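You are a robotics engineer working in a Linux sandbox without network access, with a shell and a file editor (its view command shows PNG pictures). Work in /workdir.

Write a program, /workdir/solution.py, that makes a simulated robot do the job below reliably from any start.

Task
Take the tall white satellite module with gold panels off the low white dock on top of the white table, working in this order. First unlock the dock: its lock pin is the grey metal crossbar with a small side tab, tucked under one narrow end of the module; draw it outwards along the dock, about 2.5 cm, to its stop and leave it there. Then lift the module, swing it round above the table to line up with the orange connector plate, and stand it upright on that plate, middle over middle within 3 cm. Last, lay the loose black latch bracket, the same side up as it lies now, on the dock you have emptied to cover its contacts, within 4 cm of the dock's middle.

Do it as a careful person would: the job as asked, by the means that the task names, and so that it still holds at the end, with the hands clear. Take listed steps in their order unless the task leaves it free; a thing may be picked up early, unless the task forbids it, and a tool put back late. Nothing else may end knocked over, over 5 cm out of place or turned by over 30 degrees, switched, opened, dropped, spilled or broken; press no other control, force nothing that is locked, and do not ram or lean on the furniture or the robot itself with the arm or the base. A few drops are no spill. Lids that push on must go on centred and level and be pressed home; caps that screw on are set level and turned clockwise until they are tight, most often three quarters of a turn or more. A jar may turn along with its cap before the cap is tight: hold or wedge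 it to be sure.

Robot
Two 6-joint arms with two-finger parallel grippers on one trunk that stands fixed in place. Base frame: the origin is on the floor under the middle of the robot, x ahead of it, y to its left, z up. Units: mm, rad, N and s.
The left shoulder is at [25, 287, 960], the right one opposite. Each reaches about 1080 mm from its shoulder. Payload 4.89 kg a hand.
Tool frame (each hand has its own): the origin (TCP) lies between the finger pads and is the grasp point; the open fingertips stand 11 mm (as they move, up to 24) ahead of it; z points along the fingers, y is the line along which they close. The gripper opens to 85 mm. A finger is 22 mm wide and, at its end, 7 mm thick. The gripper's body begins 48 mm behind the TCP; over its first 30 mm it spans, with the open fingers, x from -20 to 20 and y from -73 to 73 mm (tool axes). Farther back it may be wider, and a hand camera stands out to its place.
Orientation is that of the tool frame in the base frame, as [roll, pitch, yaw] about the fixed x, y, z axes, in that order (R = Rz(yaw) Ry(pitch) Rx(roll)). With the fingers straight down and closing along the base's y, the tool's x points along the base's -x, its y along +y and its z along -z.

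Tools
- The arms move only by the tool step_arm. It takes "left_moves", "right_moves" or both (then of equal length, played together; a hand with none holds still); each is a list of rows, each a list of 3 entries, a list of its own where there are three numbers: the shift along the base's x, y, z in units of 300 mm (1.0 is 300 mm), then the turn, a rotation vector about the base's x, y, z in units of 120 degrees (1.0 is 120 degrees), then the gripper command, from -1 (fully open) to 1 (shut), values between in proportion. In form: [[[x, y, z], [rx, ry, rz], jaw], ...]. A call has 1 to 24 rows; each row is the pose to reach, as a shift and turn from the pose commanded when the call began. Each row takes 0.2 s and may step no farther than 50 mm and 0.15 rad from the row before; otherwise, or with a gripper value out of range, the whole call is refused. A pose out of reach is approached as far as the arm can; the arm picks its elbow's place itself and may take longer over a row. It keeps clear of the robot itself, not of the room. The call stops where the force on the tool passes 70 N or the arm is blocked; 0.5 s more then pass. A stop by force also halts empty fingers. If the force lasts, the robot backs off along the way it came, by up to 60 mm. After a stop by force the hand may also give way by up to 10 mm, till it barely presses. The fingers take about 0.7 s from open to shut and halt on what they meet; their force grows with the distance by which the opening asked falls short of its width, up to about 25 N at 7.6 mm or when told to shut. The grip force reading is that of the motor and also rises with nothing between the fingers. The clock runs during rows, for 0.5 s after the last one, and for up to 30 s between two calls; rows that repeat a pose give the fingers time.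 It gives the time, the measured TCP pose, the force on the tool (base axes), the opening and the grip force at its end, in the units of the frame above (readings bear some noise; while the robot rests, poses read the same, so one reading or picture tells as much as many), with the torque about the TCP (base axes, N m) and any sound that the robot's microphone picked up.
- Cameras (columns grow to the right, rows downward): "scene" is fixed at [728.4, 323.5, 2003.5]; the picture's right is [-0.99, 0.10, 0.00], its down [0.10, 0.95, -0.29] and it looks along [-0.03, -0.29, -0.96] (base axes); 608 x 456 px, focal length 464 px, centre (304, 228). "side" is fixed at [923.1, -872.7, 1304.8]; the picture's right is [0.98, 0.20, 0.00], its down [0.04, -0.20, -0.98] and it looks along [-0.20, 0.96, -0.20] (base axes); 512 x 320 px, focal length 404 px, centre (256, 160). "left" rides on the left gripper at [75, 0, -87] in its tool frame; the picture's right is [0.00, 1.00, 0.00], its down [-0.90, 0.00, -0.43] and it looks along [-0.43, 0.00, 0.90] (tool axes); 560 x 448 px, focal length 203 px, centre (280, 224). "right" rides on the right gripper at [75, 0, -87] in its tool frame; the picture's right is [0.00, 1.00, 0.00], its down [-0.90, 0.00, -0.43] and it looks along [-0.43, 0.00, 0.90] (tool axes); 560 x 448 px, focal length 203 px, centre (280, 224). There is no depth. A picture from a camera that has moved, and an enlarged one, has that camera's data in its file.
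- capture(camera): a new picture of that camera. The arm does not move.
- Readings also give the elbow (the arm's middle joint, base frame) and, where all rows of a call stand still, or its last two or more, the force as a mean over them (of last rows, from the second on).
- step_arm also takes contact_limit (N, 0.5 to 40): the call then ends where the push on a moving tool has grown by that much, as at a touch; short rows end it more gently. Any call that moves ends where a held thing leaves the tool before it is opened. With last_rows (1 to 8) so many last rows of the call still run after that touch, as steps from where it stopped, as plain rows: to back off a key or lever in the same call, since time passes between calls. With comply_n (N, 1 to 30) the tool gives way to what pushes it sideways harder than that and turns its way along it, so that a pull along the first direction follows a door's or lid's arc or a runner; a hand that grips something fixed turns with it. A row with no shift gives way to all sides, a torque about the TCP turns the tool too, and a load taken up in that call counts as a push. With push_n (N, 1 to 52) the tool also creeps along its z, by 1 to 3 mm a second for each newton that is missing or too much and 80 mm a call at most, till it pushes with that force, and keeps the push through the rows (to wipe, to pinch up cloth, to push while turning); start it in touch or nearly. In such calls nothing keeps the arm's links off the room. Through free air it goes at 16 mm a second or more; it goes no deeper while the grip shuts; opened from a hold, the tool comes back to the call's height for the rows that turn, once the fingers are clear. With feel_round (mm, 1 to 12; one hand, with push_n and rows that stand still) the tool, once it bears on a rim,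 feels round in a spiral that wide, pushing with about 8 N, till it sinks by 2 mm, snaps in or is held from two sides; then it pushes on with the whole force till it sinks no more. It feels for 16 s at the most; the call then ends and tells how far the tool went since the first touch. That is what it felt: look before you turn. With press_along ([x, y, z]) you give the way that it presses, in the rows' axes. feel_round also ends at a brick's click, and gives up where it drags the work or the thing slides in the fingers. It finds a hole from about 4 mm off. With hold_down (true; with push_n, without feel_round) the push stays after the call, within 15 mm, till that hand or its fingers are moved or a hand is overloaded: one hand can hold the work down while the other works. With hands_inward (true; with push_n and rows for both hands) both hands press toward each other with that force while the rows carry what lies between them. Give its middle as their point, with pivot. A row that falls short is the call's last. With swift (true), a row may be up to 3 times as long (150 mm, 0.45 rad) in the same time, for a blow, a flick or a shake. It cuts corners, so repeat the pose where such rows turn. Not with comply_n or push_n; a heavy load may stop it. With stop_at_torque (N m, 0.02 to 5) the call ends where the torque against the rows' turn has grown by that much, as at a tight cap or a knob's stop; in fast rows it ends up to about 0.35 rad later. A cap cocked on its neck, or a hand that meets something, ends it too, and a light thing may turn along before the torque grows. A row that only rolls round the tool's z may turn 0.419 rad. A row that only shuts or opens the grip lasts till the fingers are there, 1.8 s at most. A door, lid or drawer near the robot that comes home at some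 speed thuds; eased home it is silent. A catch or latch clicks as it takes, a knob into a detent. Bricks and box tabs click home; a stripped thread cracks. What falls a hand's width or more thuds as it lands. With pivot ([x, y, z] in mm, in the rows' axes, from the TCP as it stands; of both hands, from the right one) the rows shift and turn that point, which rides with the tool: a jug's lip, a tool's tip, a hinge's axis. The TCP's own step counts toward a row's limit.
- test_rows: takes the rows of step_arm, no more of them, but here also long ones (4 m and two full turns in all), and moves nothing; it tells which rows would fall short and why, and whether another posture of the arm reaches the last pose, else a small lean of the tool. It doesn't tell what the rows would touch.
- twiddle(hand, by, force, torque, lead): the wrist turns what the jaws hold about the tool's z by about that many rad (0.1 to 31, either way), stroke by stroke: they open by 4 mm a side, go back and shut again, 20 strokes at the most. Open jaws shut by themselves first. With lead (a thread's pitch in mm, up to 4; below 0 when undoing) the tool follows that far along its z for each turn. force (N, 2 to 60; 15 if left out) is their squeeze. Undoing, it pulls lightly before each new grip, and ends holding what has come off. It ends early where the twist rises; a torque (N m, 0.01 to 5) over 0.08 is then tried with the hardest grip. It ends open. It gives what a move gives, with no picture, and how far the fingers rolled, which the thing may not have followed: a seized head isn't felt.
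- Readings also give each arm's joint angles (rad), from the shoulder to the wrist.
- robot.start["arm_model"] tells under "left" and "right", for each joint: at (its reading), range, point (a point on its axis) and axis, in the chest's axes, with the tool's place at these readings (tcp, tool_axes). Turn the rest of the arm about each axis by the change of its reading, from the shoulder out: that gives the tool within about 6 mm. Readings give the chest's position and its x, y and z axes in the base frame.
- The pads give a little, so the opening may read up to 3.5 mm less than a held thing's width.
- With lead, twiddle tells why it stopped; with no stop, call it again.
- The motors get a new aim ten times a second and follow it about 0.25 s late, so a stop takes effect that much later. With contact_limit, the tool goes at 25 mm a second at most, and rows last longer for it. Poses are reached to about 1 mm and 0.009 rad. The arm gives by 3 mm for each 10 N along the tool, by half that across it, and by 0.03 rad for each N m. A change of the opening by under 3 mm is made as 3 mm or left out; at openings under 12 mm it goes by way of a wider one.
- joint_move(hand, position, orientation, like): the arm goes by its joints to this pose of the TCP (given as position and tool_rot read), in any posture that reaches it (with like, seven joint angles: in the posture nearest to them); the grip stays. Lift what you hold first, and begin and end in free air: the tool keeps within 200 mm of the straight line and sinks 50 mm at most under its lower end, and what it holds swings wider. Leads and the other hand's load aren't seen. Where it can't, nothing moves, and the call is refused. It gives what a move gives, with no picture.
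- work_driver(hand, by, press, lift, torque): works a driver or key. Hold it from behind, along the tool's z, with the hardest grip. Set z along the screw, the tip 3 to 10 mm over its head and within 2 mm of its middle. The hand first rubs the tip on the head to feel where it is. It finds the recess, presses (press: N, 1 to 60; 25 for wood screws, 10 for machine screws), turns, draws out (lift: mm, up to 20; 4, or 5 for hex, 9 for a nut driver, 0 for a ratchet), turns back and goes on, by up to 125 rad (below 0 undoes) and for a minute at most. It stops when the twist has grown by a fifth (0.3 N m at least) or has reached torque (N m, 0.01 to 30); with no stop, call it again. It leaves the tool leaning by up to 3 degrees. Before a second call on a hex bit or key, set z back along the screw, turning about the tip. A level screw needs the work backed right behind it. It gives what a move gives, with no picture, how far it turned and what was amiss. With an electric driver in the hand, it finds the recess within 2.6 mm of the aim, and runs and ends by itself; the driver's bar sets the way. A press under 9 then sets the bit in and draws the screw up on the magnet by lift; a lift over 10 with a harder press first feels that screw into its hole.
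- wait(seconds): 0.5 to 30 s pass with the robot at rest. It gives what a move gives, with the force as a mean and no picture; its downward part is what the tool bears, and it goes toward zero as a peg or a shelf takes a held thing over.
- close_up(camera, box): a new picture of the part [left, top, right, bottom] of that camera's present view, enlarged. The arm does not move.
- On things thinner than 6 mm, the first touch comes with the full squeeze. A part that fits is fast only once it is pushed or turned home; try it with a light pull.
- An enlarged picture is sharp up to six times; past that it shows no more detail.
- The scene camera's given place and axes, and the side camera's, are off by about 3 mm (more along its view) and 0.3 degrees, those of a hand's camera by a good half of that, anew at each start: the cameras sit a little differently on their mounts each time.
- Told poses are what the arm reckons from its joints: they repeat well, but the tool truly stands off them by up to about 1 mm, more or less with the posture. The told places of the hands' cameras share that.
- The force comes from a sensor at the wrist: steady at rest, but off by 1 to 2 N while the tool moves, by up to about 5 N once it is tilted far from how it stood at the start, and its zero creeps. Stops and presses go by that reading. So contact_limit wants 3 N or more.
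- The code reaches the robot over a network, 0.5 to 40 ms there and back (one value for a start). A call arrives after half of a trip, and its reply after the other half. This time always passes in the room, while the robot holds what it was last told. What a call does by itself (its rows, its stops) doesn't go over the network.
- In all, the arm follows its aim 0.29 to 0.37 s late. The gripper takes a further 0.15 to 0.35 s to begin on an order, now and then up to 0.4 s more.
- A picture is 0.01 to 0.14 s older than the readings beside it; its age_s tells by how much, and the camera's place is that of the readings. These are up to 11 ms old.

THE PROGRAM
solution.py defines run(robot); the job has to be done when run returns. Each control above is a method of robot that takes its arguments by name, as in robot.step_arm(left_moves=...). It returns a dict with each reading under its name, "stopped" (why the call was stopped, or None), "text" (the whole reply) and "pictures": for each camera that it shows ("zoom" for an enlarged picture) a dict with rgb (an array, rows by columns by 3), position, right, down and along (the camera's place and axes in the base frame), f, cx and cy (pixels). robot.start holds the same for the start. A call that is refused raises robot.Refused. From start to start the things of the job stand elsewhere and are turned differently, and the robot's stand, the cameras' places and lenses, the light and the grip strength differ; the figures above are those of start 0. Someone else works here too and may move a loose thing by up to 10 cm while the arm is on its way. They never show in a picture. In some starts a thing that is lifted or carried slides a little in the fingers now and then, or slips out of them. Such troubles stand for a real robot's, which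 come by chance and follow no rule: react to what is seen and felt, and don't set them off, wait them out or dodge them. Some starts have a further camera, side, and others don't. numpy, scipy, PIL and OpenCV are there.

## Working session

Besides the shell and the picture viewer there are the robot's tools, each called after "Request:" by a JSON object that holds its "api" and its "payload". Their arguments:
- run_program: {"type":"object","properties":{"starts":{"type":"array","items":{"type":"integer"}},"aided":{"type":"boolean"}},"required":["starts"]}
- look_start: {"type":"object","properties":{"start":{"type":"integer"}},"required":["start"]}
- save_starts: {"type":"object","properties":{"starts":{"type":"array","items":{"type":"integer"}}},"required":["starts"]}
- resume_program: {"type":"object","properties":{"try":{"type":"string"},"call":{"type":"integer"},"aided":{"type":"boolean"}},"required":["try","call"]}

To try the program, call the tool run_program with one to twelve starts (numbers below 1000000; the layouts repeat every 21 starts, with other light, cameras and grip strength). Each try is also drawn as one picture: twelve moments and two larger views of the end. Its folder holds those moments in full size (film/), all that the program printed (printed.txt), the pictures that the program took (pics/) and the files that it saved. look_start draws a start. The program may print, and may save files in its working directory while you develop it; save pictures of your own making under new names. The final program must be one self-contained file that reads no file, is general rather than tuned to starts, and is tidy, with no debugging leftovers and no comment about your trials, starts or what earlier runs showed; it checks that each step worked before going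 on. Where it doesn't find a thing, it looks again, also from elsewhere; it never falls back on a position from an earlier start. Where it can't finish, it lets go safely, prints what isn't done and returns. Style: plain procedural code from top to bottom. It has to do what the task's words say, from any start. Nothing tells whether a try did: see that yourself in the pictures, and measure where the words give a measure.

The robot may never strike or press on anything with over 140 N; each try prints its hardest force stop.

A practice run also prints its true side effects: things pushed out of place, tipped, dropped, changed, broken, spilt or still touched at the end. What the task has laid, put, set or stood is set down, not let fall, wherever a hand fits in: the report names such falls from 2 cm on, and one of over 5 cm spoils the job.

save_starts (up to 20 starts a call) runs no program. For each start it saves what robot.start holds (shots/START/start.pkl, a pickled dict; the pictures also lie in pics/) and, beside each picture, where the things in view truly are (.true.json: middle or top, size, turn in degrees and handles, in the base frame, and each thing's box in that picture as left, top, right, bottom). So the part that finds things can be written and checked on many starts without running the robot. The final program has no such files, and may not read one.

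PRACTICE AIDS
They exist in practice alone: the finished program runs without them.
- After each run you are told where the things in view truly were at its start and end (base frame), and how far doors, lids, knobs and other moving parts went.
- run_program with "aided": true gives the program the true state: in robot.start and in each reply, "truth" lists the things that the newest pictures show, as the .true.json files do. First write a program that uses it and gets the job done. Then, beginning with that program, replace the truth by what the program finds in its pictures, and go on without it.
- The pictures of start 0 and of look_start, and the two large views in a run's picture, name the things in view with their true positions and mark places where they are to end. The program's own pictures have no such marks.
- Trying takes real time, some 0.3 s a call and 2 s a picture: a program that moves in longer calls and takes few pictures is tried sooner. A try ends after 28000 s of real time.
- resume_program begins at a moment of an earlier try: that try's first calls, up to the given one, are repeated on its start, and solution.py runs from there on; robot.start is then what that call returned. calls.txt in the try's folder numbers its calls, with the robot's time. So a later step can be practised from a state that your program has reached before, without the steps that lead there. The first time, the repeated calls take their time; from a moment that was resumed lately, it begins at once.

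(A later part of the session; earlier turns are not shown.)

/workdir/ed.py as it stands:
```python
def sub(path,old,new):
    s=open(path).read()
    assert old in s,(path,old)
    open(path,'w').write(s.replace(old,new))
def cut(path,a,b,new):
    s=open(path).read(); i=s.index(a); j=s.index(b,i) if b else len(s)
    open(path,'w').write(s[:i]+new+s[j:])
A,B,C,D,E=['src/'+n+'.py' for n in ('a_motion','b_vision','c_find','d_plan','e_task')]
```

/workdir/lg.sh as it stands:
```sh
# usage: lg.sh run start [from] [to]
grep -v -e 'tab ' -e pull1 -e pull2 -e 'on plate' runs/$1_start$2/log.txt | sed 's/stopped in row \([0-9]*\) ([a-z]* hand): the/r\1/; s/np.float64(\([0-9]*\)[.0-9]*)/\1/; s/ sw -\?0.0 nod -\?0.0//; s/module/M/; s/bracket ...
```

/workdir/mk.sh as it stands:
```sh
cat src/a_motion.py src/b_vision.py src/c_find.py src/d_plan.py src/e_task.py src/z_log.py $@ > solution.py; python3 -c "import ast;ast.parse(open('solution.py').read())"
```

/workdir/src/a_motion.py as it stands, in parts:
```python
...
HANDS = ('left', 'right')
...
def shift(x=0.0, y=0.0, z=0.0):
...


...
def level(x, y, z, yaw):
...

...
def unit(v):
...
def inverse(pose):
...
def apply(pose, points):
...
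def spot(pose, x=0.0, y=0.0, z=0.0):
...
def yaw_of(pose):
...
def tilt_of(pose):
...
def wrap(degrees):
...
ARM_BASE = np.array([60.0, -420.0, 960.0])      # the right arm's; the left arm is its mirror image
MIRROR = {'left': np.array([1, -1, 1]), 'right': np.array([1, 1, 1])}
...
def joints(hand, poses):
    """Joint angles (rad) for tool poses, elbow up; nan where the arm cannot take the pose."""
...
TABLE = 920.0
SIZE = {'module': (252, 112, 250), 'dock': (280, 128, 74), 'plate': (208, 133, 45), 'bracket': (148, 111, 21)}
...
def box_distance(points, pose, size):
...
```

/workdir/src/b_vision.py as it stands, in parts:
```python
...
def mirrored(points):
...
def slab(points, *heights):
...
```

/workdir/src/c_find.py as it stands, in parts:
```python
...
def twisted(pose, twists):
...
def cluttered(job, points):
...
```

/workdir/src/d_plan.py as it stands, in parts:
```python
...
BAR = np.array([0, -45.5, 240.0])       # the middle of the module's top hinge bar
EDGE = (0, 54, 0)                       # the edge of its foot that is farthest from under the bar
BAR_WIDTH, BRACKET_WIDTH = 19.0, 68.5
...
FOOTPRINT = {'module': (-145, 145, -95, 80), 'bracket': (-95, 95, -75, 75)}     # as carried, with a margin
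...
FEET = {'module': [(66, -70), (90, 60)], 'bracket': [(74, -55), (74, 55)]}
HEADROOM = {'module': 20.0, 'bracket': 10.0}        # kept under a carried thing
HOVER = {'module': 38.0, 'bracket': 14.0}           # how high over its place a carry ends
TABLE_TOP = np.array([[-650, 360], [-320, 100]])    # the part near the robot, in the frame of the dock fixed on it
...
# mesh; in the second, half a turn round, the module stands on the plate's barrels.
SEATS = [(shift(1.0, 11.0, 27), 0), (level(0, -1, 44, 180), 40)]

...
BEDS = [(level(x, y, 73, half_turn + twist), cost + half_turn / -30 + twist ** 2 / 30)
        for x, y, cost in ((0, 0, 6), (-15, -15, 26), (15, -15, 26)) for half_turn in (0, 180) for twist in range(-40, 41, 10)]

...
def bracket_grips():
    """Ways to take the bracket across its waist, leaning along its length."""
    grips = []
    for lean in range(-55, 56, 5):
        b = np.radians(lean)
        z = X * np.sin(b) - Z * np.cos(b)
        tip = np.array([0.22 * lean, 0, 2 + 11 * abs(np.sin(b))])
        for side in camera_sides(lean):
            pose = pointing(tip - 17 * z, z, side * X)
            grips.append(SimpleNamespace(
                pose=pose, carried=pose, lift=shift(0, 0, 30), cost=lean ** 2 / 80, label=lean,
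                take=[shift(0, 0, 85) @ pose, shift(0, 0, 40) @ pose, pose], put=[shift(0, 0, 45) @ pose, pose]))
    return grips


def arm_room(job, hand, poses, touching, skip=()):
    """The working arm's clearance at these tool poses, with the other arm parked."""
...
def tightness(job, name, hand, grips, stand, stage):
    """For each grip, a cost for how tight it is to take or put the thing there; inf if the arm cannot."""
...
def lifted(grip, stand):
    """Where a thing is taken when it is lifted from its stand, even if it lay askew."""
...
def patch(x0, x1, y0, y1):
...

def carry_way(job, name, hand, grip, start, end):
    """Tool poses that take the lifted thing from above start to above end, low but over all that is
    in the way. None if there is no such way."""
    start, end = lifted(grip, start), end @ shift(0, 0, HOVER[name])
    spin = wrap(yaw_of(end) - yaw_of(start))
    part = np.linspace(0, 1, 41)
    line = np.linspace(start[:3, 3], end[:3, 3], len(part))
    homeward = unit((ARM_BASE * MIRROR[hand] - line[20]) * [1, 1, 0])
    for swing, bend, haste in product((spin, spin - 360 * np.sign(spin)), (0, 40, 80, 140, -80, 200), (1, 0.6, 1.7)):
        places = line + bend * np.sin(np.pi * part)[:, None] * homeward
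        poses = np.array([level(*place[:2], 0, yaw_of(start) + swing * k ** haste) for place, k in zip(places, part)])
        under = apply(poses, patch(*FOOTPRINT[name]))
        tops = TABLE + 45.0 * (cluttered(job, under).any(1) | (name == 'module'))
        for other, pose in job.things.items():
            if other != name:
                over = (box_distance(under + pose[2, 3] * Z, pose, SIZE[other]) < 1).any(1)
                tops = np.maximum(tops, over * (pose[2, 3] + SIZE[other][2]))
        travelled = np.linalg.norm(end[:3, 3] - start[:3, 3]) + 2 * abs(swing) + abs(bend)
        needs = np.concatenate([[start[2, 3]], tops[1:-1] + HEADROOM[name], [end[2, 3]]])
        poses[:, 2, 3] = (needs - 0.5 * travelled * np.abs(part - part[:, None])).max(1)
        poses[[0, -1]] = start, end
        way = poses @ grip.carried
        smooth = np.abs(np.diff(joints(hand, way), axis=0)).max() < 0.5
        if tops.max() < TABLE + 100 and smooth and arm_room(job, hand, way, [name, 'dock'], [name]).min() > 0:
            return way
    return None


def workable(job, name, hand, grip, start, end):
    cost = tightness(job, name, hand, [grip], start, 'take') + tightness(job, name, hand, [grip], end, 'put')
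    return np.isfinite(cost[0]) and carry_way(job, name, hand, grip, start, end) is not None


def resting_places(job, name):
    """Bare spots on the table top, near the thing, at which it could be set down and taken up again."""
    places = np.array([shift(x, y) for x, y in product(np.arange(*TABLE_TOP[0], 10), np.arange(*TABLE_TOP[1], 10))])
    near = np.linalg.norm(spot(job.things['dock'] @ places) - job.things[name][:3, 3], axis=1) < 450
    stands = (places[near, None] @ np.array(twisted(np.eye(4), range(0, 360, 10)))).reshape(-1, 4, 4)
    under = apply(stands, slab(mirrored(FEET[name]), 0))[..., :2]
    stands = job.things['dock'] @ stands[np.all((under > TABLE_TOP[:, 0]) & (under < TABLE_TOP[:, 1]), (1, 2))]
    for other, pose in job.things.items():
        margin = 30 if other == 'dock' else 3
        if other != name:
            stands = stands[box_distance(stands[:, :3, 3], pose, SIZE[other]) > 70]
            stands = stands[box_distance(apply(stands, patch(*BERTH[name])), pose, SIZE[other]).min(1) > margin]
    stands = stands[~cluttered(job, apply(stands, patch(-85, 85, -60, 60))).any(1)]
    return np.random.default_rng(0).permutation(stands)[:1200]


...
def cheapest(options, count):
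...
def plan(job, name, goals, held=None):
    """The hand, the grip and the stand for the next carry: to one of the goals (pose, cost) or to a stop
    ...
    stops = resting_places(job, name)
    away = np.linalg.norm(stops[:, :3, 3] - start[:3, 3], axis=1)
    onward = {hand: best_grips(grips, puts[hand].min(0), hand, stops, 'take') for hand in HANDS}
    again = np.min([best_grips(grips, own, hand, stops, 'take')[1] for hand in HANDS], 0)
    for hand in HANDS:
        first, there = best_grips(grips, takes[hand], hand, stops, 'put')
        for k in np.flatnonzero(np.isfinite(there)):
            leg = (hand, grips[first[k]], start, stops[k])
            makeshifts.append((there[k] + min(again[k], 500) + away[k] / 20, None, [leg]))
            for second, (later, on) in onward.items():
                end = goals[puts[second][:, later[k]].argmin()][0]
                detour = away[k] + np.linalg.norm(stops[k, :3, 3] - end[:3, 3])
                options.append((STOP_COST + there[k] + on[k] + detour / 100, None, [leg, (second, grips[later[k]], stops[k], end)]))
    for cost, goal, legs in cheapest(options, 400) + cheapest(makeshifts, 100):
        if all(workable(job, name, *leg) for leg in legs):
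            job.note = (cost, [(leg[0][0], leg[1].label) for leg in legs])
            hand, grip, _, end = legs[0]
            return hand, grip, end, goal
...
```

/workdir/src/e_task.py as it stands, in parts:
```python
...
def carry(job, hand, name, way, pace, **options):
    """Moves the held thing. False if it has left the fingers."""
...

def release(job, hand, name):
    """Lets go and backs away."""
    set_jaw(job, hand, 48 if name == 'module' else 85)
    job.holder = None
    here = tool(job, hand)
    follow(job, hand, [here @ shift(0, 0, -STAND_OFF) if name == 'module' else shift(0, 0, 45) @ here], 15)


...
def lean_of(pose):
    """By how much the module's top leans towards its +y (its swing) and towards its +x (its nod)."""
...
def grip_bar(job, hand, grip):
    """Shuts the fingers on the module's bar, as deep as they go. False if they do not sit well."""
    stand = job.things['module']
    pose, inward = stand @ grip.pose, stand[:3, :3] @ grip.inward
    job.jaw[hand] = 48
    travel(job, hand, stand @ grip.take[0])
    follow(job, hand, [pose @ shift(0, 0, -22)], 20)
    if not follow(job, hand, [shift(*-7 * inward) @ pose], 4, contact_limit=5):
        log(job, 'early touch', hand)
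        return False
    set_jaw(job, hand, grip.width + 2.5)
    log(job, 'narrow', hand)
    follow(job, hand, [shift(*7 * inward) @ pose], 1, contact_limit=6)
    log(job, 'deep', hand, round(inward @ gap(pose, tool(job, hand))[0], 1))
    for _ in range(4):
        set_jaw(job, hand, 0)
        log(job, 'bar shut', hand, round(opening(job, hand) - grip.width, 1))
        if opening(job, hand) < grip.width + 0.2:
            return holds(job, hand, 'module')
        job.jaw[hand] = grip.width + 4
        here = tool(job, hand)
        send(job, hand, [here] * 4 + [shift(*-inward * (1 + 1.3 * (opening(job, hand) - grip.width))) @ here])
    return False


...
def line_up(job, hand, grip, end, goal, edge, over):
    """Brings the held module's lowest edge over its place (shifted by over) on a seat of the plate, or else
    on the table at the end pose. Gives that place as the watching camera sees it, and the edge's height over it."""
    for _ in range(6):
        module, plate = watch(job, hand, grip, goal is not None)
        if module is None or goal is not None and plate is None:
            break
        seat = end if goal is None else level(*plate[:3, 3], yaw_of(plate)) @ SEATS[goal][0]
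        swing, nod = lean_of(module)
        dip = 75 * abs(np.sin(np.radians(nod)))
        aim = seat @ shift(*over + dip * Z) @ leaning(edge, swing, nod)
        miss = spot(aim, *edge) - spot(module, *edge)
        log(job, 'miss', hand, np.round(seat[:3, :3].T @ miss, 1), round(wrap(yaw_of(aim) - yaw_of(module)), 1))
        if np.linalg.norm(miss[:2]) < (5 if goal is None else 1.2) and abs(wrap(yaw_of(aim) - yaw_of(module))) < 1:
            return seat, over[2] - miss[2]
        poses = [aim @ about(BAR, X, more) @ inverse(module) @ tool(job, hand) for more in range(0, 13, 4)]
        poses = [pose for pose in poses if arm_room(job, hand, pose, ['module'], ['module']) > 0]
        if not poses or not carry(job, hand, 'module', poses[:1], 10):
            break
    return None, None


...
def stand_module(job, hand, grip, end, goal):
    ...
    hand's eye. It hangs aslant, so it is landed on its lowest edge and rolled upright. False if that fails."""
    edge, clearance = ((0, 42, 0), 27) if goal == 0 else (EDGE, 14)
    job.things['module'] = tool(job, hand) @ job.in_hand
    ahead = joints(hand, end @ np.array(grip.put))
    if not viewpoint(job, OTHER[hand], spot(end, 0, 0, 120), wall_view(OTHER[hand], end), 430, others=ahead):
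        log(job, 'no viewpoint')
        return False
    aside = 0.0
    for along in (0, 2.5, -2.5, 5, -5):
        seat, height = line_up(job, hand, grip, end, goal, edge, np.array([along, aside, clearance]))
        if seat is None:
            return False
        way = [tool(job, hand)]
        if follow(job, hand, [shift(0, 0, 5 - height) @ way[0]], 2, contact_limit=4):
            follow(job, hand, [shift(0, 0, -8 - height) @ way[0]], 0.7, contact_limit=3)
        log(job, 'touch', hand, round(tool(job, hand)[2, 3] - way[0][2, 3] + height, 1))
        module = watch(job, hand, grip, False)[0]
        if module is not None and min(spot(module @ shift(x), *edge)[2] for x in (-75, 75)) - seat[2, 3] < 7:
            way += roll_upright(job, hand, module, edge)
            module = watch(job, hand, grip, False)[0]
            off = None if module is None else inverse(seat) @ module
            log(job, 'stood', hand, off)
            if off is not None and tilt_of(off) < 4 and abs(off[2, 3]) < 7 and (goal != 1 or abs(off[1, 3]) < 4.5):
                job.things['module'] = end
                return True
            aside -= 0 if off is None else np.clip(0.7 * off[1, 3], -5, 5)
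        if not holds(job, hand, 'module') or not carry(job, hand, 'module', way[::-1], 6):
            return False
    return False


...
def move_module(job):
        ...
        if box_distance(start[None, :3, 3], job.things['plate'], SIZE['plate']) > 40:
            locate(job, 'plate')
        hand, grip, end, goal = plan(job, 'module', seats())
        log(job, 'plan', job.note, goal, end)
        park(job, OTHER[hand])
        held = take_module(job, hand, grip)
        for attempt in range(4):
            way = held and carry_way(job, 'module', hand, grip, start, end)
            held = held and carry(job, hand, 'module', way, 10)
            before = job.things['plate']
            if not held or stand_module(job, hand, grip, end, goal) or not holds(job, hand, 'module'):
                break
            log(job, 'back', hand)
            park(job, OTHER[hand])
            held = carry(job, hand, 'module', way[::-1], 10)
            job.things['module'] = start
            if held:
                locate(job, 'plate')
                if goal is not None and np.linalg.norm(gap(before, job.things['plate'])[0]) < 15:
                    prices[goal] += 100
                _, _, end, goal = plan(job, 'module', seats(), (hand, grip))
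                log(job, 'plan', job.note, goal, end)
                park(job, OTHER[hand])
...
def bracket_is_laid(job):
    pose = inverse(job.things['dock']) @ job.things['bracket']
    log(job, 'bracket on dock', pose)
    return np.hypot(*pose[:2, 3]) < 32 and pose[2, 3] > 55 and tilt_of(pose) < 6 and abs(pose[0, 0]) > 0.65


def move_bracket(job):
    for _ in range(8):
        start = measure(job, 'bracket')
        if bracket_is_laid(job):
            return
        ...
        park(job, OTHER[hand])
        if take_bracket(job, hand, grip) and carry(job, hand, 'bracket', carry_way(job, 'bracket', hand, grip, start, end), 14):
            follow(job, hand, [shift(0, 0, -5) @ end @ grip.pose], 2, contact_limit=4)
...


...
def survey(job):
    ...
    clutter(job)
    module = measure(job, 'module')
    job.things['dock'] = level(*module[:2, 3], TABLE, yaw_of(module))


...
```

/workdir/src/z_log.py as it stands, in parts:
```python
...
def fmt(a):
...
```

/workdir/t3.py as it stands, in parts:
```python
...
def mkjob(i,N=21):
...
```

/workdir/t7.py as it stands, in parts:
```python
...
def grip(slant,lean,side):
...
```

```bash
cd /workdir; python3 - <<'E'
from ed import *
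sub(D,"(level(0, -1, 44, 180), 40)]","(level(0, 0, 44, 180), 40)]")
cut(D,"def carry_way(","def workable(",'''def on_table(job, points):
    points = apply(inverse(job.things['dock']), points)[..., :2]
    return np.all((points > TABLE_TOP[:, 0]) & (points < TABLE_TOP[:, 1]), -1)


def tops(job, name, points):
    """The height of what lies at these points of the table, apart from the named thing."""
    heights = TABLE + 45.0 * cluttered(job, points)
    for other, pose in job.things.items():
        if other != name:
            over = box_distance(points + pose[2, 3] * Z, pose, SIZE[other]) < 1
            heights = np.maximum(heights, over * (pose[2, 3] + SIZE[other][2]))
    return heights


def carry_way(job, name, hand, grip, start, end):
    """Tool poses that take the lifted thing from above start to above end, low but over all that is in
    the way, and over bare table as far as can be, in case it falls. None if there is no such way."""
    start, end = lifted(grip, start), end @ shift(0, 0, HOVER[name])
    spin = wrap(yaw_of(end) - yaw_of(start))
    part = np.linspace(0, 1, 41)
    line = np.linspace(start[:3, 3], end[:3, 3], len(part))
    homeward = unit((ARM_BASE * MIRROR[hand] - line[20]) * [1, 1, 0])
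    ways = []
    for swing, bend, turning in product((spin, spin - 360 * np.sign(spin)), (0, 40, 80, 140, 200, -40, -80, -140),
                                        ((0, 1), (0, 0.5), (0.25, 0.75), (0.5, 1))):
        places = line + bend * np.sin(np.pi * part)[:, None] * homeward
        yaws = yaw_of(start) + np.interp(part, turning, (0, swing))
        poses = np.array([level(*place[:2], 0, yaw) for place, yaw in zip(places, yaws)])
        steps = np.maximum(np.linalg.norm(np.diff(places, axis=0), axis=1), 320 * np.radians(np.abs(np.diff(yaws))))
        under = apply(poses[1:], patch(-85, 85, -60, 60))
        risk = steps @ (0.3 + (tops(job, name, under) > TABLE).any(1) + 2 * ~on_table(job, under).all(1))
        heights = np.maximum(tops(job, name, apply(poses[1:-1], patch(*FOOTPRINT[name]))).max(1), LOWEST_WAY[name])
        needs = np.concatenate([[start[2, 3]], heights + HEADROOM[name], [end[2, 3]]])
        along = np.concatenate([[0], np.cumsum(steps)])
        poses[:, 2, 3] = (needs - 0.4 * np.abs(along - along[:, None])).max(1)
        poses[[0, -1]] = start, end
        way = poses @ grip.carried
        if heights.max() < TABLE + 100 and np.abs(np.diff(joints(hand, way), axis=0)).max() < 0.5:
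            ways.append((risk, way))
    for _, way in cheapest(ways, len(ways)):
        if arm_room(job, hand, way, [name, 'dock'], [name]).min() > 0:
            return way
    return None


''')
sub(D,"HOVER = {","LOWEST_WAY = {'module': TABLE + 45, 'bracket': TABLE}\nHOVER = {")
sub(D,"""    stands = (places[near, None] @ np.array(twisted(np.eye(4), range(0, 360, 10)))).reshape(-1, 4, 4)
    under = apply(stands, slab(mirrored(FEET[name]), 0))[..., :2]
    stands = job.things['dock'] @ stands[np.all((under > TABLE_TOP[:, 0]) & (under < TABLE_TOP[:, 1]), (1, 2))]
""","""    stands = (places[near, None] @ np.array(twisted(np.eye(4), range(0, 360, 10)))).reshape(-1, 4, 4)
    stands = stands[on_table(job, apply(stands, slab(mirrored(FEET[name]), 0))).all(1)]
""")
sub(D,"""    places = np.array([shift(x, y) for x, y in product(np.arange(*TABLE_TOP[0], 10), np.arange(*TABLE_TOP[1], 10))])
    near = np.linalg.norm(spot(job.things['dock'] @ places) - job.things[name][:3, 3], axis=1) < 450
""","""    places = job.things['dock'] @ [shift(x, y) for x, y in product(*(range(*span, 10) for span in TABLE_TOP))]
    near = np.linalg.norm(spot(places) - job.things[name][:3, 3], axis=1) < 450
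""")
sub(E,"def release(",'''def transfer(job, hand, name, way):
    """Carries the held thing along its way, gently at both ends. False if it has left the fingers."""
    return all(carry(job, hand, name, part, pace) for part, pace in ((way[1:2], 10), (way[2:-1], 28), (way[-1:], 10)))


def release(''')
sub(E,"carry(job, hand, 'module', way, 10)","transfer(job, hand, 'module', way)")
sub(E,"carry(job, hand, 'module', way[::-1], 10)","transfer(job, hand, 'module', way[::-1])")
sub(E,"carry(job, hand, 'bracket', carry_way(job, 'bracket', hand, grip, start, end), 14)","transfer(job, hand, 'bracket', carry_way(job, 'bracket', hand, grip, start, end))")
sub(E,"""    stand = job.things['module']
    return carry(job, hand, 'module', [*stand @ np.array(grip.take[2:-1]), lifted(grip, stand) @ grip.carried], 5, contact_limit=30)
""","""    stand = job.things['module']
    swing, nod = lean_of(stand)
    righted = level(*spot(stand, *EDGE) + 1.3 * abs(nod) * Z, yaw_of(stand)) @ shift(*-EDGE)
    way = [righted @ pose for pose in grip.take[2:-1] if lean_of(pose @ job.in_hand)[0] > swing]
    return carry(job, hand, 'module', [*way, lifted(grip, stand) @ grip.carried], 5, contact_limit=30)
""")
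sub(D,"EDGE = (0, 54, 0)      ","EDGE = np.array([0, 54, 0])")
sub(E,"    for along in (0, 2.5, -2.5, 5, -5):\n","    for along in (0, 2.5, -2.5, 5, -5):\n")
sub(E,"""            if off is not None and tilt_of(off) < 4 and abs(off[2, 3]) < 7 and (goal != 1 or abs(off[1, 3]) < 4.5):""","""            centred = off is not None and (goal != 1 or abs(off[1, 3]) + 0.7 * abs(yaw_of(off)) < 1.8 + 0.1 * abs(along))
            if centred and tilt_of(off) < 4 and abs(off[2, 3]) < 7:""")
sub(E,"np.clip(0.7 * off[1, 3], -5, 5)","np.clip(0.5 * off[1, 3], -4, 4)")
sub(E,"if np.linalg.norm(miss[:2]) < (5 if goal is None else 1.2) and abs(wrap(yaw_of(aim) - yaw_of(module))) < 1:","if np.linalg.norm(miss[:2]) < (5 if goal is None else 1.2) and abs(wrap(yaw_of(aim) - yaw_of(module))) < (2 if goal is None else 0.7):")
sub(E,"""    job.things['dock'] = level(*module[:2, 3], TABLE, yaw_of(module))""","""    job.things['dock'] = level(*module[:2, 3], TABLE, yaw_of(module))""")
E
sh mk.sh; grep -h stood runs/049*/log.txt runs/048*/log.txt| cut -c1-75 | head -50; OMP_NUM_THREADS=1 python3 t12.py 'range(21)' [23] [1] | cut -c1-150
```

```text
90s stood right [0.9 -1.0 0.1 yaw -0.3 sw 0.2 nod 0.2] | F[-1, -1, -7] op 2
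161s stood left [-1.6 1.0 0.8 yaw 0.1 sw -0.1 nod 0.1] | F[3, 0, -6] op 26.
104s stood right [-4.4 1.1 1.9 yaw -0.2 sw 0.3 nod -0.0] | F[1, 0, -11] op 
186s stood left [-3.3 -0.7 0.6 yaw -0.9 sw 0.1 nod 0.3] | F[4, -4, -4] op 2
104s stood right [-0.8 -17.5 0.5 yaw -0.5 sw 4.2 nod 0.1] | F[1, 2, -6] op 
127s stood right [-0.0 5.9 4.1 yaw -0.6 sw 0.1 nod 0.0] | F[1, 0, -4] op 25
148s stood right [-4.1 1.2 3.6 yaw -0.0 sw 0.4 nod -0.1] | F[2, 0, -5] op 2
115s stood right [2.7 -4.2 0.7 yaw -0.1 sw 0.1 nod -0.1] | F[1, -1, -11] op
191s stood left [-0.7 -4.6 0.7 yaw 0.0 sw 1.4 nod -0.1] | F[-1, -1, -8] op 
207s stood left [1.1 2.2 0.3 yaw 0.8 sw -0.1 nod -0.1] | F[-1, 0, -6] op 25
106s stood right [-1.1 -1.4 -2.0 yaw 0.8 sw 0.5 nod 0.1] | F[-1, -3, -5] op
98s stood right [1.0 2.0 0.2 yaw -0.3 sw 0.2 nod -0.1] | F[0, -1, -9] op 25
182s stood left [0.1 -0.3 4.5 yaw -1.1 sw 0.3 nod 0.2] | F[0, 0, -11] op 24
95s stood right [0.0 -0.6 -1.2 yaw 0.0 sw 0.4 nod -0.1] | F[2, -2, -8] op 2
183s stood left [2.6 1.7 2.4 yaw 0.3 sw -0.3 nod -0.2] | F[-1, -1, -11] op 
116s stood left [-2.7 -0.9 -3.9 yaw -0.1 sw 0.2 nod 0.0] | F[-1, 0, -11] op
94s stood right [-0.8 1.2 0.8 yaw -0.1 sw 0.0 nod 0.1] | F[1, 1, -9] op 24.
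165s stood left [-2.4 0.7 0.4 yaw 0.2 sw 0.1 nod 0.1] | F[0, 3, -9] op 24.3
92s stood right [-0.5 1.5 1.9 yaw 0.3 sw -0.0 nod 0.1] | F[2, -1, -7] op 26
177s stood left [1.1 0.4 1.6 yaw 0.9 sw 0.0 nod -0.2] | F[2, 0, -9] op 25.2
91s stood right [0.1 -16.0 1.1 yaw 0.6 sw 3.3 nod -0.0] | F[-1, -2, -9] op 
214s stood left [1.7 1.0 0.5 yaw -0.0 sw -0.2 nod 0.1] | F[-2, -1, -8] op 2
86s stood right [-0.9 1.7 0.6 yaw 0.7 sw 0.3 nod 0.2] | F[-1, 2, -5] op 25.
151s stood left [1.2 -1.0 2.0 yaw 0.1 sw 0.1 nod 0.0] | F[0, 1, -8] op 24.5
113s stood left [-0.8 -1.3 1.6 yaw 0.5 sw 0.7 nod 0.0] | F[-1, 0, -7] op 26
92s stood right [-0.8 0.5 -1.4 yaw 0.2 sw -0.1 nod 0.1] | F[0, 1, -9] op 24
160s stood left [-1.5 -0.2 2.6 yaw 0.5 sw -0.1 nod 0.1] | F[0, 2, -9] op 24
90s stood right [-0.5 -1.6 1.2 yaw 0.5 sw 0.2 nod 0.1] | F[-1, 0, -12] op 2
173s stood left [-0.3 -0.6 0.6 yaw 0.4 sw 0.1 nod 0.1] | F[-1, 0, -7] op 24
90s stood left [0.7 -1.3 1.3 yaw 0.3 sw 0.3 nod -0.1] | F[-1, 0, -8] op 24.
89s stood right [0.2 -0.1 1.2 yaw 0.4 sw 0.2 nod -0.2] | F[2, 1, -8] op 25.
86s stood right [7.9 16.7 1.4 yaw -0.1 sw -0.1 nod -0.2] | F[-1, 4, -8] op 
162s stood left [0.5 0.7 1.7 yaw 0.4 sw 0.1 nod -0.2] | F[0, 1, -9] op 24.8
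94s stood left [0.1 0.4 0.3 yaw 0.1 sw 0.6 nod -0.0] | F[1, -1, -7] op 24.5
94s stood right [0.1 0.3 0.8 yaw 0.4 sw -0.1 nod 0.1] | F[2, 1, -8] op 25.2
88s stood right [-3.7 -1.5 2.7 yaw 0.5 sw 0.1 nod 0.2] | F[1, 0, -8] op 25.
163s stood left [1.1 -0.3 0.2 yaw 0.2 sw 0.1 nod -0.1] | F[-1, -1, -10] op 
95s stood left [1.9 -0.4 0.6 yaw -0.1 sw 0.1 nod 0.1] | F[0, 2, -6] op 25.2
0 N23 m:r(30,-40,43,0) c90 ->(-140,-170,0) | m:l(30,0,0,0) c2 ->goal0 | b:r35 c19 ->goal170 15s
1 N23 m:l(35,0,66,0) c41 ->goal0 | b:l-20 c18 ->goal-160 15s
2 N23 m:r(30,-30,0,0) c63 ->(-270,-160,-30) | m:l(25,0,0,0) c1 ->goal0 | b:r10 c1 ->goal-180 24s
3 N23 m:r(35,-50,66,0) c170 ->(-150,-220,30) | m:l(35,50,0,0) c43 ->goal0 | b:r-45 c45 ->goal-20 15s
4 N23 m:r(25,-30,0,0) c66 ->(90,-220,0) | m:l(30,10,0,0) c3 ->goal0 | b:r10 c1 ->goal-180 21s
5 N23 m:l(25,0,0,0) c1 ->goal0 | b:l0 c0 ->goal-180 7s
6 N23 m:r(35,0,66,0) c41 ->goal0 | b:r10 c1 ->goal-180 12s
7 N23 m:r(25,-20,0,0) c5 ->goal0 | b:r0 c0 ->goal-180 12s
8 N23 m:l(25,30,0,0) c10 ->goal0 | b:r0 c7 ->(-100,-240,-90) | b:r-5 c1 ->(-100,-230,-80) | b:r-5 c0 ->(-100,-230,-110) 18s
9 N23 m:r(30,-30,0,0) c11 ->goal0 | b:r0 c0 ->goal-180 13s
10 N23 m:r(30,-40,59,0) c102 ->(180,-230,-10) | m:l(30,0,0,0) c2 ->goal0 | b:l0 c72 ->(120,-190,100) | b:r40 c23 ->goal170 20s
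11 N23 m:l(25,-20,0,0) c5 ->goal0 | b:l0 c0 ->goal-180 7s
12 N23 m:r(25,-30,0,0) c104 ->(190,-210,-140) | m:l(20,-50,0,0) c40 ->goal0 | b:r5 c0 ->goal-180 43s
13 N23 m:r(30,40,0,0) c58 ->goal-180 | b:r0 c0 ->goal-180 11s
14 N23 m:r(35,40,66,0) c97 ->goal-180 | b:r0 c0 ->goal-180 43s
15 N23 m:r(35,-50,66,0) c178 ->(-260,-200,-40) | m:l(25,-30,0,0) c50 ->goal-180 | b:r-35 c55 ->goal-20 25s
16 N23 m:r(30,-20,0,0) c57 ->(-230,-180,-50) | m:l(30,0,0,0) c2 ->goal0 | b:r5 c0 ->goal-180 19s
17 N23 m:r(30,-20,0,0) c58 ->(-230,-220,-50) | m:l(30,0,0,0) c2 ->goal0 | b:r0 c0 ->goal-180 20s
18 N23 m:l(30,0,0,0) c2 ->goal0 | b:l0 c0 ->goal-180 7s
19 N23 m:l(30,0,97,0) c75 ->goal0 | b:l20 c43 ->goal30 11s
20 N23 m:r(25,-30,0,0) c104 ->(-270,-160,-20) | m:l(30,10,0,0) c43 ->goal-180 | b:r10 c1 ->goal-180 20s
```

```bash
cd /workdir; cat > t15.py <<'E'
from t3 import *
i=8
for seed in (1,2,3):
    job=mkjob(i,23); r=np.random.default_rng(seed*100+i)
    e=level(*r.normal(size=2)*3.5,0,r.normal()*0.6)
    job.things['dock']=job.things['dock']@e
    for k in ('plate','bracket'): job.things[k]=job.things[k]@level(*r.normal(size=2)*4.5,0,r.normal()*0.7)
    job.things['module']=job.things['plate']@SEATS[0][0]
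    name='bracket'; grips=job.grips[name]; start=job.things[name]
    print(fmt(job.things['dock']),fmt(job.things['module']),fmt(start))
    for hand in HANDS:
        t=tightness(job,name,hand,grips,start,'take'); print(hand,'take',[grips[k].label for k in np.flatnonzero(np.isfinite(t))])
        for gi,(p,c) in enumerate(BEDS):
            u=tightness(job,name,hand,grips,job.things['dock']@p,'put'); ks=np.flatnonzero(np.isfinite(u))
            if len(ks): print('  ',hand,fmt(p),[(grips[k].label,round(u[k]),'T' if np.isfinite(t[k]) else '', np.isfinite(t[k]) and workable(job,name,hand,grips[k],start,job.things['dock']@p)) for k in ks][:5])
E
OMP_NUM_THREADS=1 python3 t15.py | sed 's/ sw -\?0.0 nod -\?0.0//g; s/np.//g' | cut -c1-200 | head -50
```

```text
[920.0 238.0 920.0 yaw -60.8] [596.2 418.6 947.0 yaw -66.2] [740.5 93.5 920.0 yaw 163.5]
left take [5, 10, 15, 20]
right take [-55, -50, -45, -40, -35, -30, -25, -20, -20, -15, -15, -10, -10, -5, -5, 0, 0]
[909.9 245.4 920.0 yaw -62.8] [594.4 408.1 947.0 yaw -67.4] [731.0 103.2 920.0 yaw 163.2]
left take [10, 15]
   left [-15.0 -15.0 73.0 yaw -10.0] [(15, 26, 'T', True), (15, 26, '', False_)]
   left [-15.0 -15.0 73.0 yaw 0.0] [(10, 24, 'T', True), (10, 24, '', False_), (15, 25, 'T', True), (15, 25, '', False_)]
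   left [-15.0 -15.0 73.0 yaw 10.0] [(10, 22, 'T', True), (10, 22, '', False_), (15, 29, 'T', True), (15, 29, '', False_)]
   left [-15.0 -15.0 73.0 yaw 20.0] [(10, 22, 'T', True), (10, 22, '', False_)]
   left [-15.0 -15.0 73.0 yaw 30.0] [(10, 24, 'T', True), (10, 24, '', False_)]
   left [-15.0 -15.0 73.0 yaw 40.0] [(10, 29, 'T', True), (10, 29, '', False_)]
   left [-15.0 -15.0 73.0 yaw 170.0] [(-15, 26, '', False_), (-15, 26, '', False_)]
   left [-15.0 -15.0 73.0 yaw 180.0] [(-15, 25, '', False_), (-15, 25, '', False_), (-10, 24, '', False_), (-10, 24, '', False_)]
   left [-15.0 -15.0 73.0 yaw -170.0] [(-15, 29, '', False_), (-15, 29, '', False_), (-10, 22, '', False_), (-10, 22, '', False_)]
   left [-15.0 -15.0 73.0 yaw -160.0] [(-10, 22, '', False_), (-10, 22, '', False_)]
   left [-15.0 -15.0 73.0 yaw -150.0] [(-10, 24, '', False_), (-10, 24, '', False_)]
   left [-15.0 -15.0 73.0 yaw -140.0] [(-10, 29, '', False_), (-10, 29, '', False_)]
right take [-55, -50, -45, -40, -35, -30, -25, -20, -20, -15, -15, -10, -10, -5, -5, 0, 0]
[917.8 243.8 920.0 yaw -62.9] [595.6 412.3 947.0 yaw -66.5] [731.9 92.5 920.0 yaw 162.8]
left take [5, 10, 15, 20]
right take [-55, -50, -45, -40, -35, -30, -25, -20, -20, -15, -15, -10, -10, -5, -5, 0, 0, 5, 5]
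```

```bash
cd /workdir; python3 - <<'E'
from ed import *
sub(D,"""        for x, y, cost in ((0, 0, 6), (-15, -15, 26), (15, -15, 26)) for half_turn in (0, 180) for twist in range(-40, 41, 10)]""",
"""        for x, y, cost in ((0, 0, 6), (-15, -15, 26), (15, -15, 26), (-21, -21, 46), (21, -21, 46), (0, -27, 56))
        for half_turn in (0, 180) for twist in range(-40, 41, 10)]""")
sub(D,"for lean in range(-55, 56, 5):","for lean in np.arange(-55, 56, 2.5):")
E
sh mk.sh; cat > t15.py <<'E'
from t3 import *
def f(a):
    i,seed=a
    job=mkjob(i,23); r=np.random.default_rng(seed*100+i)
    e=level(*r.normal(size=2)*3.5,0,r.normal()*0.6)
    job.things['dock']=job.things['dock']@e
    for k in ('plate','bracket'): job.things[k]=job.things[k]@level(*r.normal(size=2)*4.5,0,r.normal()*0.7)
    job.things['module']=job.things['plate']@SEATS[0][0]
    t=time.time()
    try: hand,grip,end,goal=plan(job,'bracket',[(job.things['dock']@p,c) for p,c in BEDS])
    except Trouble: return 'NO'
    return f"{i} {np.round(job.things['dock'][:2,3])} {hand} {job.note} {fmt(inverse(job.things['dock'])@end)} {goal} {time.time()-t:.0f}s"
from multiprocessing import Pool
for l in Pool().map(f,[(8,s) for s in range(1,13)]): print(l)
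E
OMP_NUM_THREADS=1 python3 t15.py | sed 's/ sw -\?0.0 nod -\?0.0//g; s/np.float64//g' | cut -c1-200
```

```text
8 [920. 238.] left ((74.09670476994302), [('l', (12.5))]) [-21.0 -21.0 73.0 yaw 0.0] 58 5s
8 [910. 245.] left ((76.35267574656928), [('l', (12.5))]) [-15.0 -15.0 73.0 yaw 0.0] 22 4s
8 [918. 244.] left ((76.55635988814564), [('l', (15.0))]) [-21.0 -21.0 73.0 yaw 0.0] 58 5s
8 [906. 245.] left ((53.473013021346816), [('l', (12.5))]) [-15.0 -15.0 73.0 yaw 0.0] 22 4s
8 [914. 241.] left ((67.63087667349404), [('l', (15.0))]) [-15.0 -15.0 73.0 yaw -0.0] 22 4s
8 [918. 249.] left ((71.58434838773044), [('l', (12.5))]) [-21.0 -21.0 73.0 yaw 0.0] 58 4s
8 [922. 248.] left ((77.23817053478774), [('l', (15.0))]) [-21.0 -21.0 73.0 yaw -0.0] 58 4s
8 [916. 251.] left ((59.28015065950423), [('l', (12.5))]) [-15.0 -15.0 73.0 yaw -0.0] 22 4s
8 [916. 244.] left ((85.75023279479859), [('l', (10.0))]) [-15.0 -15.0 73.0 yaw 10.0] 23 4s
8 [911. 247.] right ((95.13394820235968), [('r', (0.0)), ('l', (-10.0))]) [190.0 -210.0 0.0 yaw -90.0] None 10s
8 [912. 240.] left ((53.94549164508908), [('l', (12.5))]) [-15.0 -15.0 73.0 yaw 0.0] 22 4s
8 [906. 248.] left ((44.75047748959332), [('l', (10.0))]) [-15.0 -15.0 73.0 yaw -0.0] 22 4s
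```

```bash
cd /workdir; python3 - <<'E'
from ed import *
sub(E,"np.hypot(*pose[:2, 3]) < 32 and pose[2, 3] > 55","np.hypot(*pose[:2, 3]) < 35 and pose[2, 3] > 55")
sub(D,"""            makeshifts.append((there[k] + min(again[k], 500) + away[k] / 20, None, [leg]))
""","""            if held or again[k] < takes[hand].min() - 10:
                makeshifts.append((there[k] + min(again[k], 500) + away[k] / 20, None, [leg]))
""")
E
sh mk.sh
```

```text
(no output)
```

Request:
{"api": "run_program", "payload": {"starts": [350,351,353,354,344,337,348,330,357,358,359,361]}}

```text
start 350: the program ran to its end; ended at 491 s after 167 calls; force stops 0; side effects: module tipped; picture: runs/054_start350/film.png
truly, at the start (base frame, mm): corner dock lock pin middle [860.0, -600.0, 985.0], slid to 26.0 (shut 0.0, open 26.0); satellite module middle [893.0, -542.0, 1100.0], turned -107.0 degrees; spare connector plate middle [853.0, 0.0, 942.0], turned 137.0 degrees; small latch bracket middle [682.0, -434.0, 930.0], turned 137.0 degrees; corner dock middle [893.0, -542.0, 956.0], turned -107.0 degrees
truly, at the end (base frame, mm): corner dock lock pin middle [852.0, -625.0, 985.0], slid to -0.0 (shut 0.0, open 26.0); satellite module middle [995.0, 188.0, 975.0], turned -38.0 degrees; spare connector plate middle [863.0, 14.0, 942.0], turned 139.0 degrees; small latch bracket middle [682.0, -434.0, 930.0], turned 137.0 degrees; corner dock middle [893.0, -542.0, 956.0], turned -107.0 degrees
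truly, parts that move: corner dock lock pin slides from 0 (shut) to 26 (open) mm: 26 at the start, -0 to 26 on the way, -0 at the end; corner dock contact block slides from 0 (shut) to 3 (open) mm: -0 at the start, -0 to -0 on the way, -0 at the end
Stopped: the module was not found. Not done: stand the module on the plate; lay the bracket on the dock; check that the module still stands on the plate

start 351: the program ran to its end; ended at 620 s after 264 calls; force stops 0; side effects: spare bracket was dropped, not set down; small latch bracket was let fall 8 cm into its place; picture: runs/054_start351/film.png
truly, at the start (base frame, mm): corner dock lock pin middle [1001.0, -246.0, 985.0], slid to 26.0 (shut 0.0, open 26.0); satellite module middle [1034.0, -189.0, 1100.0], turned -107.0 degrees; spare connector plate middle [942.0, 349.0, 942.0], turned 40.0 degrees; small latch bracket middle [812.0, -115.0, 930.0], turned 178.0 degrees; corner dock middle [1034.0, -189.0, 956.0], turned -107.0 degrees
truly, at the end (base frame, mm): corner dock lock pin middle [993.0, -271.0, 985.0], slid to -0.0 (shut 0.0, open 26.0); satellite module middle [934.0, 353.0, 1089.0], turned -140.0 degrees; spare connector plate middle [935.0, 355.0, 942.0], turned 40.0 degrees; small latch bracket middle [897.0, -188.0, 930.0], turned 86.0 degrees; corner dock middle [1034.0, -189.0, 956.0], turned -107.0 degrees
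truly, parts that move: corner dock lock pin slides from 0 (shut) to 26 (open) mm: 26 at the start, -0 to 26 on the way, -0 at the end; corner dock contact block slides from 0 (shut) to 3 (open) mm: -0 at the start, -0 to -0 on the way, -0 at the end
Stopped: no arm can move the bracket where it has to go. Not done: lay the bracket on the dock; check that the module still stands on the plate

start 353: the program ran to its end; ended at 273 s after 125 calls; force stops 0; side effects: none; picture: runs/054_start353/film.png
truly, at the start (base frame, mm): corner dock lock pin middle [860.0, -388.0, 985.0], slid to 26.0 (shut 0.0, open 26.0); satellite module middle [893.0, -330.0, 1100.0], turned -107.0 degrees; spare connector plate middle [778.0, 210.0, 942.0], turned -43.0 degrees; small latch bracket middle [748.0, -227.0, 930.0], turned 84.0 degrees; corner dock middle [893.0, -330.0, 956.0], turned -107.0 degrees
truly, at the end (base frame, mm): corner dock lock pin middle [852.0, -412.0, 985.0], slid to -0.0 (shut 0.0, open 26.0); satellite module middle [787.0, 221.0, 1072.0], turned -44.0 degrees; spare connector plate middle [778.0, 211.0, 942.0], turned -43.0 degrees; small latch bracket middle [892.0, -327.0, 1005.0], turned 73.0 degrees; corner dock middle [893.0, -330.0, 956.0], turned -107.0 degrees
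truly, parts that move: corner dock lock pin slides from 0 (shut) to 26 (open) mm: 26 at the start, -0 to 26 on the way, -0 at the end; corner dock contact block slides from 0 (shut) to 3 (open) mm: -0 at the start, -0 to 1.1 on the way, -0 at the end

start 354: the program ran to its end; ended at 172 s after 83 calls; force stops 0; side effects: none; picture: runs/054_start354/film.png
truly, at the start (base frame, mm): corner dock lock pin middle [789.0, 107.0, 985.0], slid to 26.0 (shut 0.0, open 26.0); satellite module middle [822.0, 164.0, 1100.0], turned -107.0 degrees; spare connector plate middle [695.0, 575.0, 942.0], turned -154.0 degrees; small latch bracket middle [554.0, 110.0, 930.0], turned 5.0 degrees; corner dock middle [822.0, 164.0, 956.0], turned -107.0 degrees
truly, at the end (base frame, mm): corner dock lock pin middle [781.0, 82.0, 985.0], slid to -0.0 (shut 0.0, open 26.0); satellite module middle [699.0, 564.0, 1072.0], turned -154.0 degrees; spare connector plate middle [695.0, 575.0, 942.0], turned -154.0 degrees; small latch bracket middle [817.0, 157.0, 1005.0], turned 56.0 degrees; corner dock middle [822.0, 164.0, 956.0], turned -107.0 degrees
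truly, parts that move: corner dock lock pin slides from 0 (shut) to 26 (open) mm: 26 at the start, -0 to 26 on the way, -0 at the end; corner dock contact block slides from 0 (shut) to 3 (open) mm: -0 at the start, -0 to -0 on the way, -0 at the end

start 344: the program ran to its end; ended at 240 s after 87 calls; force stops 0; side effects: module tipped; module was dropped, not set down; picture: runs/054_start344/film.png
truly, at the start (base frame, mm): corner dock lock pin middle [932.0, 183.0, 985.0], slid to 26.0 (shut 0.0, open 26.0); satellite module middle [915.0, 247.0, 1100.0], turned -62.0 degrees; spare connector plate middle [585.0, 409.0, 942.0], turned -67.0 degrees; small latch bracket middle [732.0, 95.0, 930.0], turned 163.0 degrees; corner dock middle [915.0, 247.0, 956.0], turned -62.0 degrees
truly, at the end (base frame, mm): corner dock lock pin middle [944.0, 160.0, 985.0], slid to -0.0 (shut 0.0, open 26.0); satellite module middle [832.0, 473.0, 977.0], turned -62.0 degrees; spare connector plate middle [575.0, 409.0, 942.0], turned -59.0 degrees; small latch bracket middle [732.0, 95.0, 930.0], turned 163.0 degrees; corner dock middle [915.0, 247.0, 956.0], turned -62.0 degrees
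truly, parts that move: corner dock lock pin slides from 0 (shut) to 26 (open) mm: 26 at the start, -0 to 26 on the way, -0 at the end; corner dock contact block slides from 0 (shut) to 3 (open) mm: -0 at the start, -0 to -0 on the way, -0 at the end
Stopped: the module was not found. Not done: stand the module on the plate; lay the bracket on the dock; check that the module still stands on the plate

start 337: the program ran to its end; ended at 189 s after 86 calls; force stops 0; side effects: none; picture: runs/054_start337/film.png
truly, at the start (base frame, mm): corner dock lock pin middle [859.0, 36.0, 985.0], slid to 26.0 (shut 0.0, open 26.0); satellite module middle [892.0, 94.0, 1100.0], turned -107.0 degrees; spare connector plate middle [812.0, 670.0, 942.0], turned -78.0 degrees; small latch bracket middle [699.0, 144.0, 930.0], turned -107.0 degrees; corner dock middle [892.0, 94.0, 956.0], turned -107.0 degrees
truly, at the end (base frame, mm): corner dock lock pin middle [852.0, 12.0, 985.0], slid to 0.0 (shut 0.0, open 26.0); satellite module middle [826.0, 673.0, 1072.0], turned -78.0 degrees; spare connector plate middle [812.0, 670.0, 942.0], turned -78.0 degrees; small latch bracket middle [893.0, 94.0, 1005.0], turned 93.0 degrees; corner dock middle [892.0, 94.0, 956.0], turned -107.0 degrees
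truly, parts that move: corner dock lock pin slides from 0 (shut) to 26 (open) mm: 26 at the start, -0 to 26 on the way, 0 at the end; corner dock contact block slides from 0 (shut) to 3 (open) mm: -0 at the start, -0 to -0 on the way, -0 at the end

start 348: the program ran to its end; ended at 645 s after 212 calls; force stops 0; side effects: module tipped; module on the floor; module was dropped, not set down; picture: runs/054_start348/film.png
truly, at the start (base frame, mm): corner dock lock pin middle [860.0, -317.0, 985.0], slid to 26.0 (shut 0.0, open 26.0); satellite module middle [893.0, -259.0, 1100.0], turned -107.0 degrees; spare connector plate middle [740.0, 140.0, 942.0], turned 145.0 degrees; small latch bracket middle [739.0, -189.0, 930.0], turned -122.0 degrees; corner dock middle [893.0, -259.0, 956.0], turned -107.0 degrees
truly, at the end (base frame, mm): corner dock lock pin middle [852.0, -342.0, 985.0], slid to -0.0 (shut 0.0, open 26.0); satellite module middle [290.0, -196.0, 82.0], turned -67.0 degrees; spare connector plate middle [740.0, 140.0, 942.0], turned 145.0 degrees; small latch bracket middle [739.0, -189.0, 930.0], turned -122.0 degrees; corner dock middle [893.0, -259.0, 956.0], turned -107.0 degrees
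truly, parts that move: corner dock lock pin slides from 0 (shut) to 26 (open) mm: 26 at the start, -0 to 26 on the way, -0 at the end; corner dock contact block slides from 0 (shut) to 3 (open) mm: -0 at the start, -0 to -0 on the way, -0 at the end
Stopped: the module was not found. Not done: stand the module on the plate; lay the bracket on the dock; check that the module still stands on the plate

start 330: the program ran to its end; ended at 444 s after 204 calls; force stops 0; side effects: none; picture: runs/054_start330/film.png
truly, at the start (base frame, mm): corner dock lock pin middle [1001.0, -246.0, 985.0], slid to 26.0 (shut 0.0, open 26.0); satellite module middle [1034.0, -189.0, 1100.0], turned -107.0 degrees; spare connector plate middle [942.0, 350.0, 942.0], turned 40.0 degrees; small latch bracket middle [813.0, -115.0, 930.0], turned 178.0 degrees; corner dock middle [1034.0, -189.0, 956.0], turned -107.0 degrees
truly, at the end (base frame, mm): corner dock lock pin middle [993.0, -271.0, 985.0], slid to -0.0 (shut 0.0, open 26.0); satellite module middle [931.0, 357.0, 1080.0], turned -140.0 degrees; spare connector plate middle [942.0, 351.0, 942.0], turned 40.0 degrees; small latch bracket middle [813.0, -115.0, 930.0], turned 178.0 degrees; corner dock middle [1034.0, -189.0, 956.0], turned -107.0 degrees
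truly, parts that move: corner dock lock pin slides from 0 (shut) to 26 (open) mm: 26 at the start, -0 to 26 on the way, -0 at the end; corner dock contact block slides from 0 (shut) to 3 (open) mm: -0 at the start, -0 to -0 on the way, -0 at the end
Stopped: the plate was not found. Not done: stand the module on the plate; lay the bracket on the dock; check that the module still stands on the plate

start 357: the program ran to its end; ended at 226 s after 111 calls; force stops 0; side effects: none; picture: runs/054_start357/film.png
truly, at the start (base frame, mm): corner dock lock pin middle [930.0, -176.0, 985.0], slid to 26.0 (shut 0.0, open 26.0); satellite module middle [963.0, -118.0, 1100.0], turned -107.0 degrees; spare connector plate middle [848.0, 316.0, 942.0], turned -91.0 degrees; small latch bracket middle [738.0, -164.0, 930.0], turned 56.0 degrees; corner dock middle [963.0, -118.0, 956.0], turned -107.0 degrees
truly, at the end (base frame, mm): corner dock lock pin middle [922.0, -201.0, 985.0], slid to -0.0 (shut 0.0, open 26.0); satellite module middle [861.0, 316.0, 1072.0], turned -91.0 degrees; spare connector plate middle [848.0, 316.0, 942.0], turned -91.0 degrees; small latch bracket middle [965.0, -118.0, 1005.0], turned 63.0 degrees; corner dock middle [963.0, -118.0, 956.0], turned -107.0 degrees
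truly, parts that move: corner dock lock pin slides from 0 (shut) to 26 (open) mm: 26 at the start, -0 to 26 on the way, -0 at the end; corner dock contact block slides from 0 (shut) to 3 (open) mm: -0 at the start, -0 to 1.8 on the way, -0 at the end

start 358: the program ran to its end; ended at 244 s after 101 calls; force stops 0; side effects: none; picture: runs/054_start358/film.png
truly, at the start (base frame, mm): corner dock lock pin middle [859.0, 36.0, 985.0], slid to 26.0 (shut 0.0, open 26.0); satellite module middle [892.0, 94.0, 1100.0], turned -107.0 degrees; spare connector plate middle [812.0, 670.0, 942.0], turned -78.0 degrees; small latch bracket middle [699.0, 144.0, 930.0], turned -107.0 degrees; corner dock middle [892.0, 94.0, 956.0], turned -107.0 degrees
truly, at the end (base frame, mm): corner dock lock pin middle [852.0, 12.0, 985.0], slid to -0.0 (shut 0.0, open 26.0); satellite module middle [824.0, 671.0, 1072.0], turned -78.0 degrees; spare connector plate middle [812.0, 670.0, 942.0], turned -78.0 degrees; small latch bracket middle [895.0, 97.0, 1005.0], turned 93.0 degrees; corner dock middle [892.0, 94.0, 956.0], turned -107.0 degrees
truly, parts that move: corner dock lock pin slides from 0 (shut) to 26 (open) mm: 26 at the start, -0 to 26 on the way, -0 at the end; corner dock contact block slides from 0 (shut) to 3 (open) mm: -0 at the start, -0 to -0 on the way, -0 at the end

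start 359: the program ran to its end; ended at 263 s after 125 calls; force stops 0; side effects: none; picture: runs/054_start359/film.png
truly, at the start (base frame, mm): corner dock lock pin middle [859.0, -246.0, 985.0], slid to 26.0 (shut 0.0, open 26.0); satellite module middle [892.0, -189.0, 1100.0], turned -107.0 degrees; spare connector plate middle [779.0, 361.0, 942.0], turned -50.0 degrees; small latch bracket middle [634.0, -242.0, 930.0], turned -178.0 degrees; corner dock middle [892.0, -189.0, 956.0], turned -107.0 degrees
truly, at the end (base frame, mm): corner dock lock pin middle [852.0, -271.0, 985.0], slid to -0.0 (shut 0.0, open 26.0); satellite module middle [791.0, 369.0, 1072.0], turned -50.0 degrees; spare connector plate middle [779.0, 361.0, 942.0], turned -50.0 degrees; small latch bracket middle [891.0, -191.0, 1005.0], turned 73.0 degrees; corner dock middle [892.0, -189.0, 956.0], turned -107.0 degrees
truly, parts that move: corner dock lock pin slides from 0 (shut) to 26 (open) mm: 26 at the start, -0 to 26 on the way, -0 at the end; corner dock contact block slides from 0 (shut) to 3 (open) mm: -0 at the start, -0 to 1.6 on the way, -0 at the end

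start 361: the program ran to its end; ended at 406 s after 124 calls; force stops 0; side effects: module tipped; module on the floor; module was dropped, not set down; picture: runs/054_start361/film.png
truly, at the start (base frame, mm): corner dock lock pin middle [860.0, -246.0, 985.0], slid to 26.0 (shut 0.0, open 26.0); satellite module middle [892.0, -189.0, 1100.0], turned -107.0 degrees; spare connector plate middle [764.0, 268.0, 942.0], turned -32.0 degrees; small latch bracket middle [747.0, -30.0, 930.0], turned -180.0 degrees; corner dock middle [892.0, -189.0, 956.0], turned -107.0 degrees
truly, at the end (base frame, mm): corner dock lock pin middle [852.0, -271.0, 985.0], slid to -0.0 (shut 0.0, open 26.0); satellite module middle [523.0, 974.0, 60.0], turned -159.0 degrees; spare connector plate middle [764.0, 268.0, 942.0], turned -32.0 degrees; small latch bracket middle [747.0, -30.0, 930.0], turned -180.0 degrees; corner dock middle [892.0, -189.0, 956.0], turned -107.0 degrees
truly, parts that move: corner dock lock pin slides from 0 (shut) to 26 (open) mm: 26 at the start, -0 to 26 on the way, -0 at the end; corner dock contact block slides from 0 (shut) to 3 (open) mm: -0 at the start, -0 to -0 on the way, -0 at the end
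Stopped: the module was not found. Not done: stand the module on the plate; lay the bracket on the dock; check that the module still stands on the plate
```

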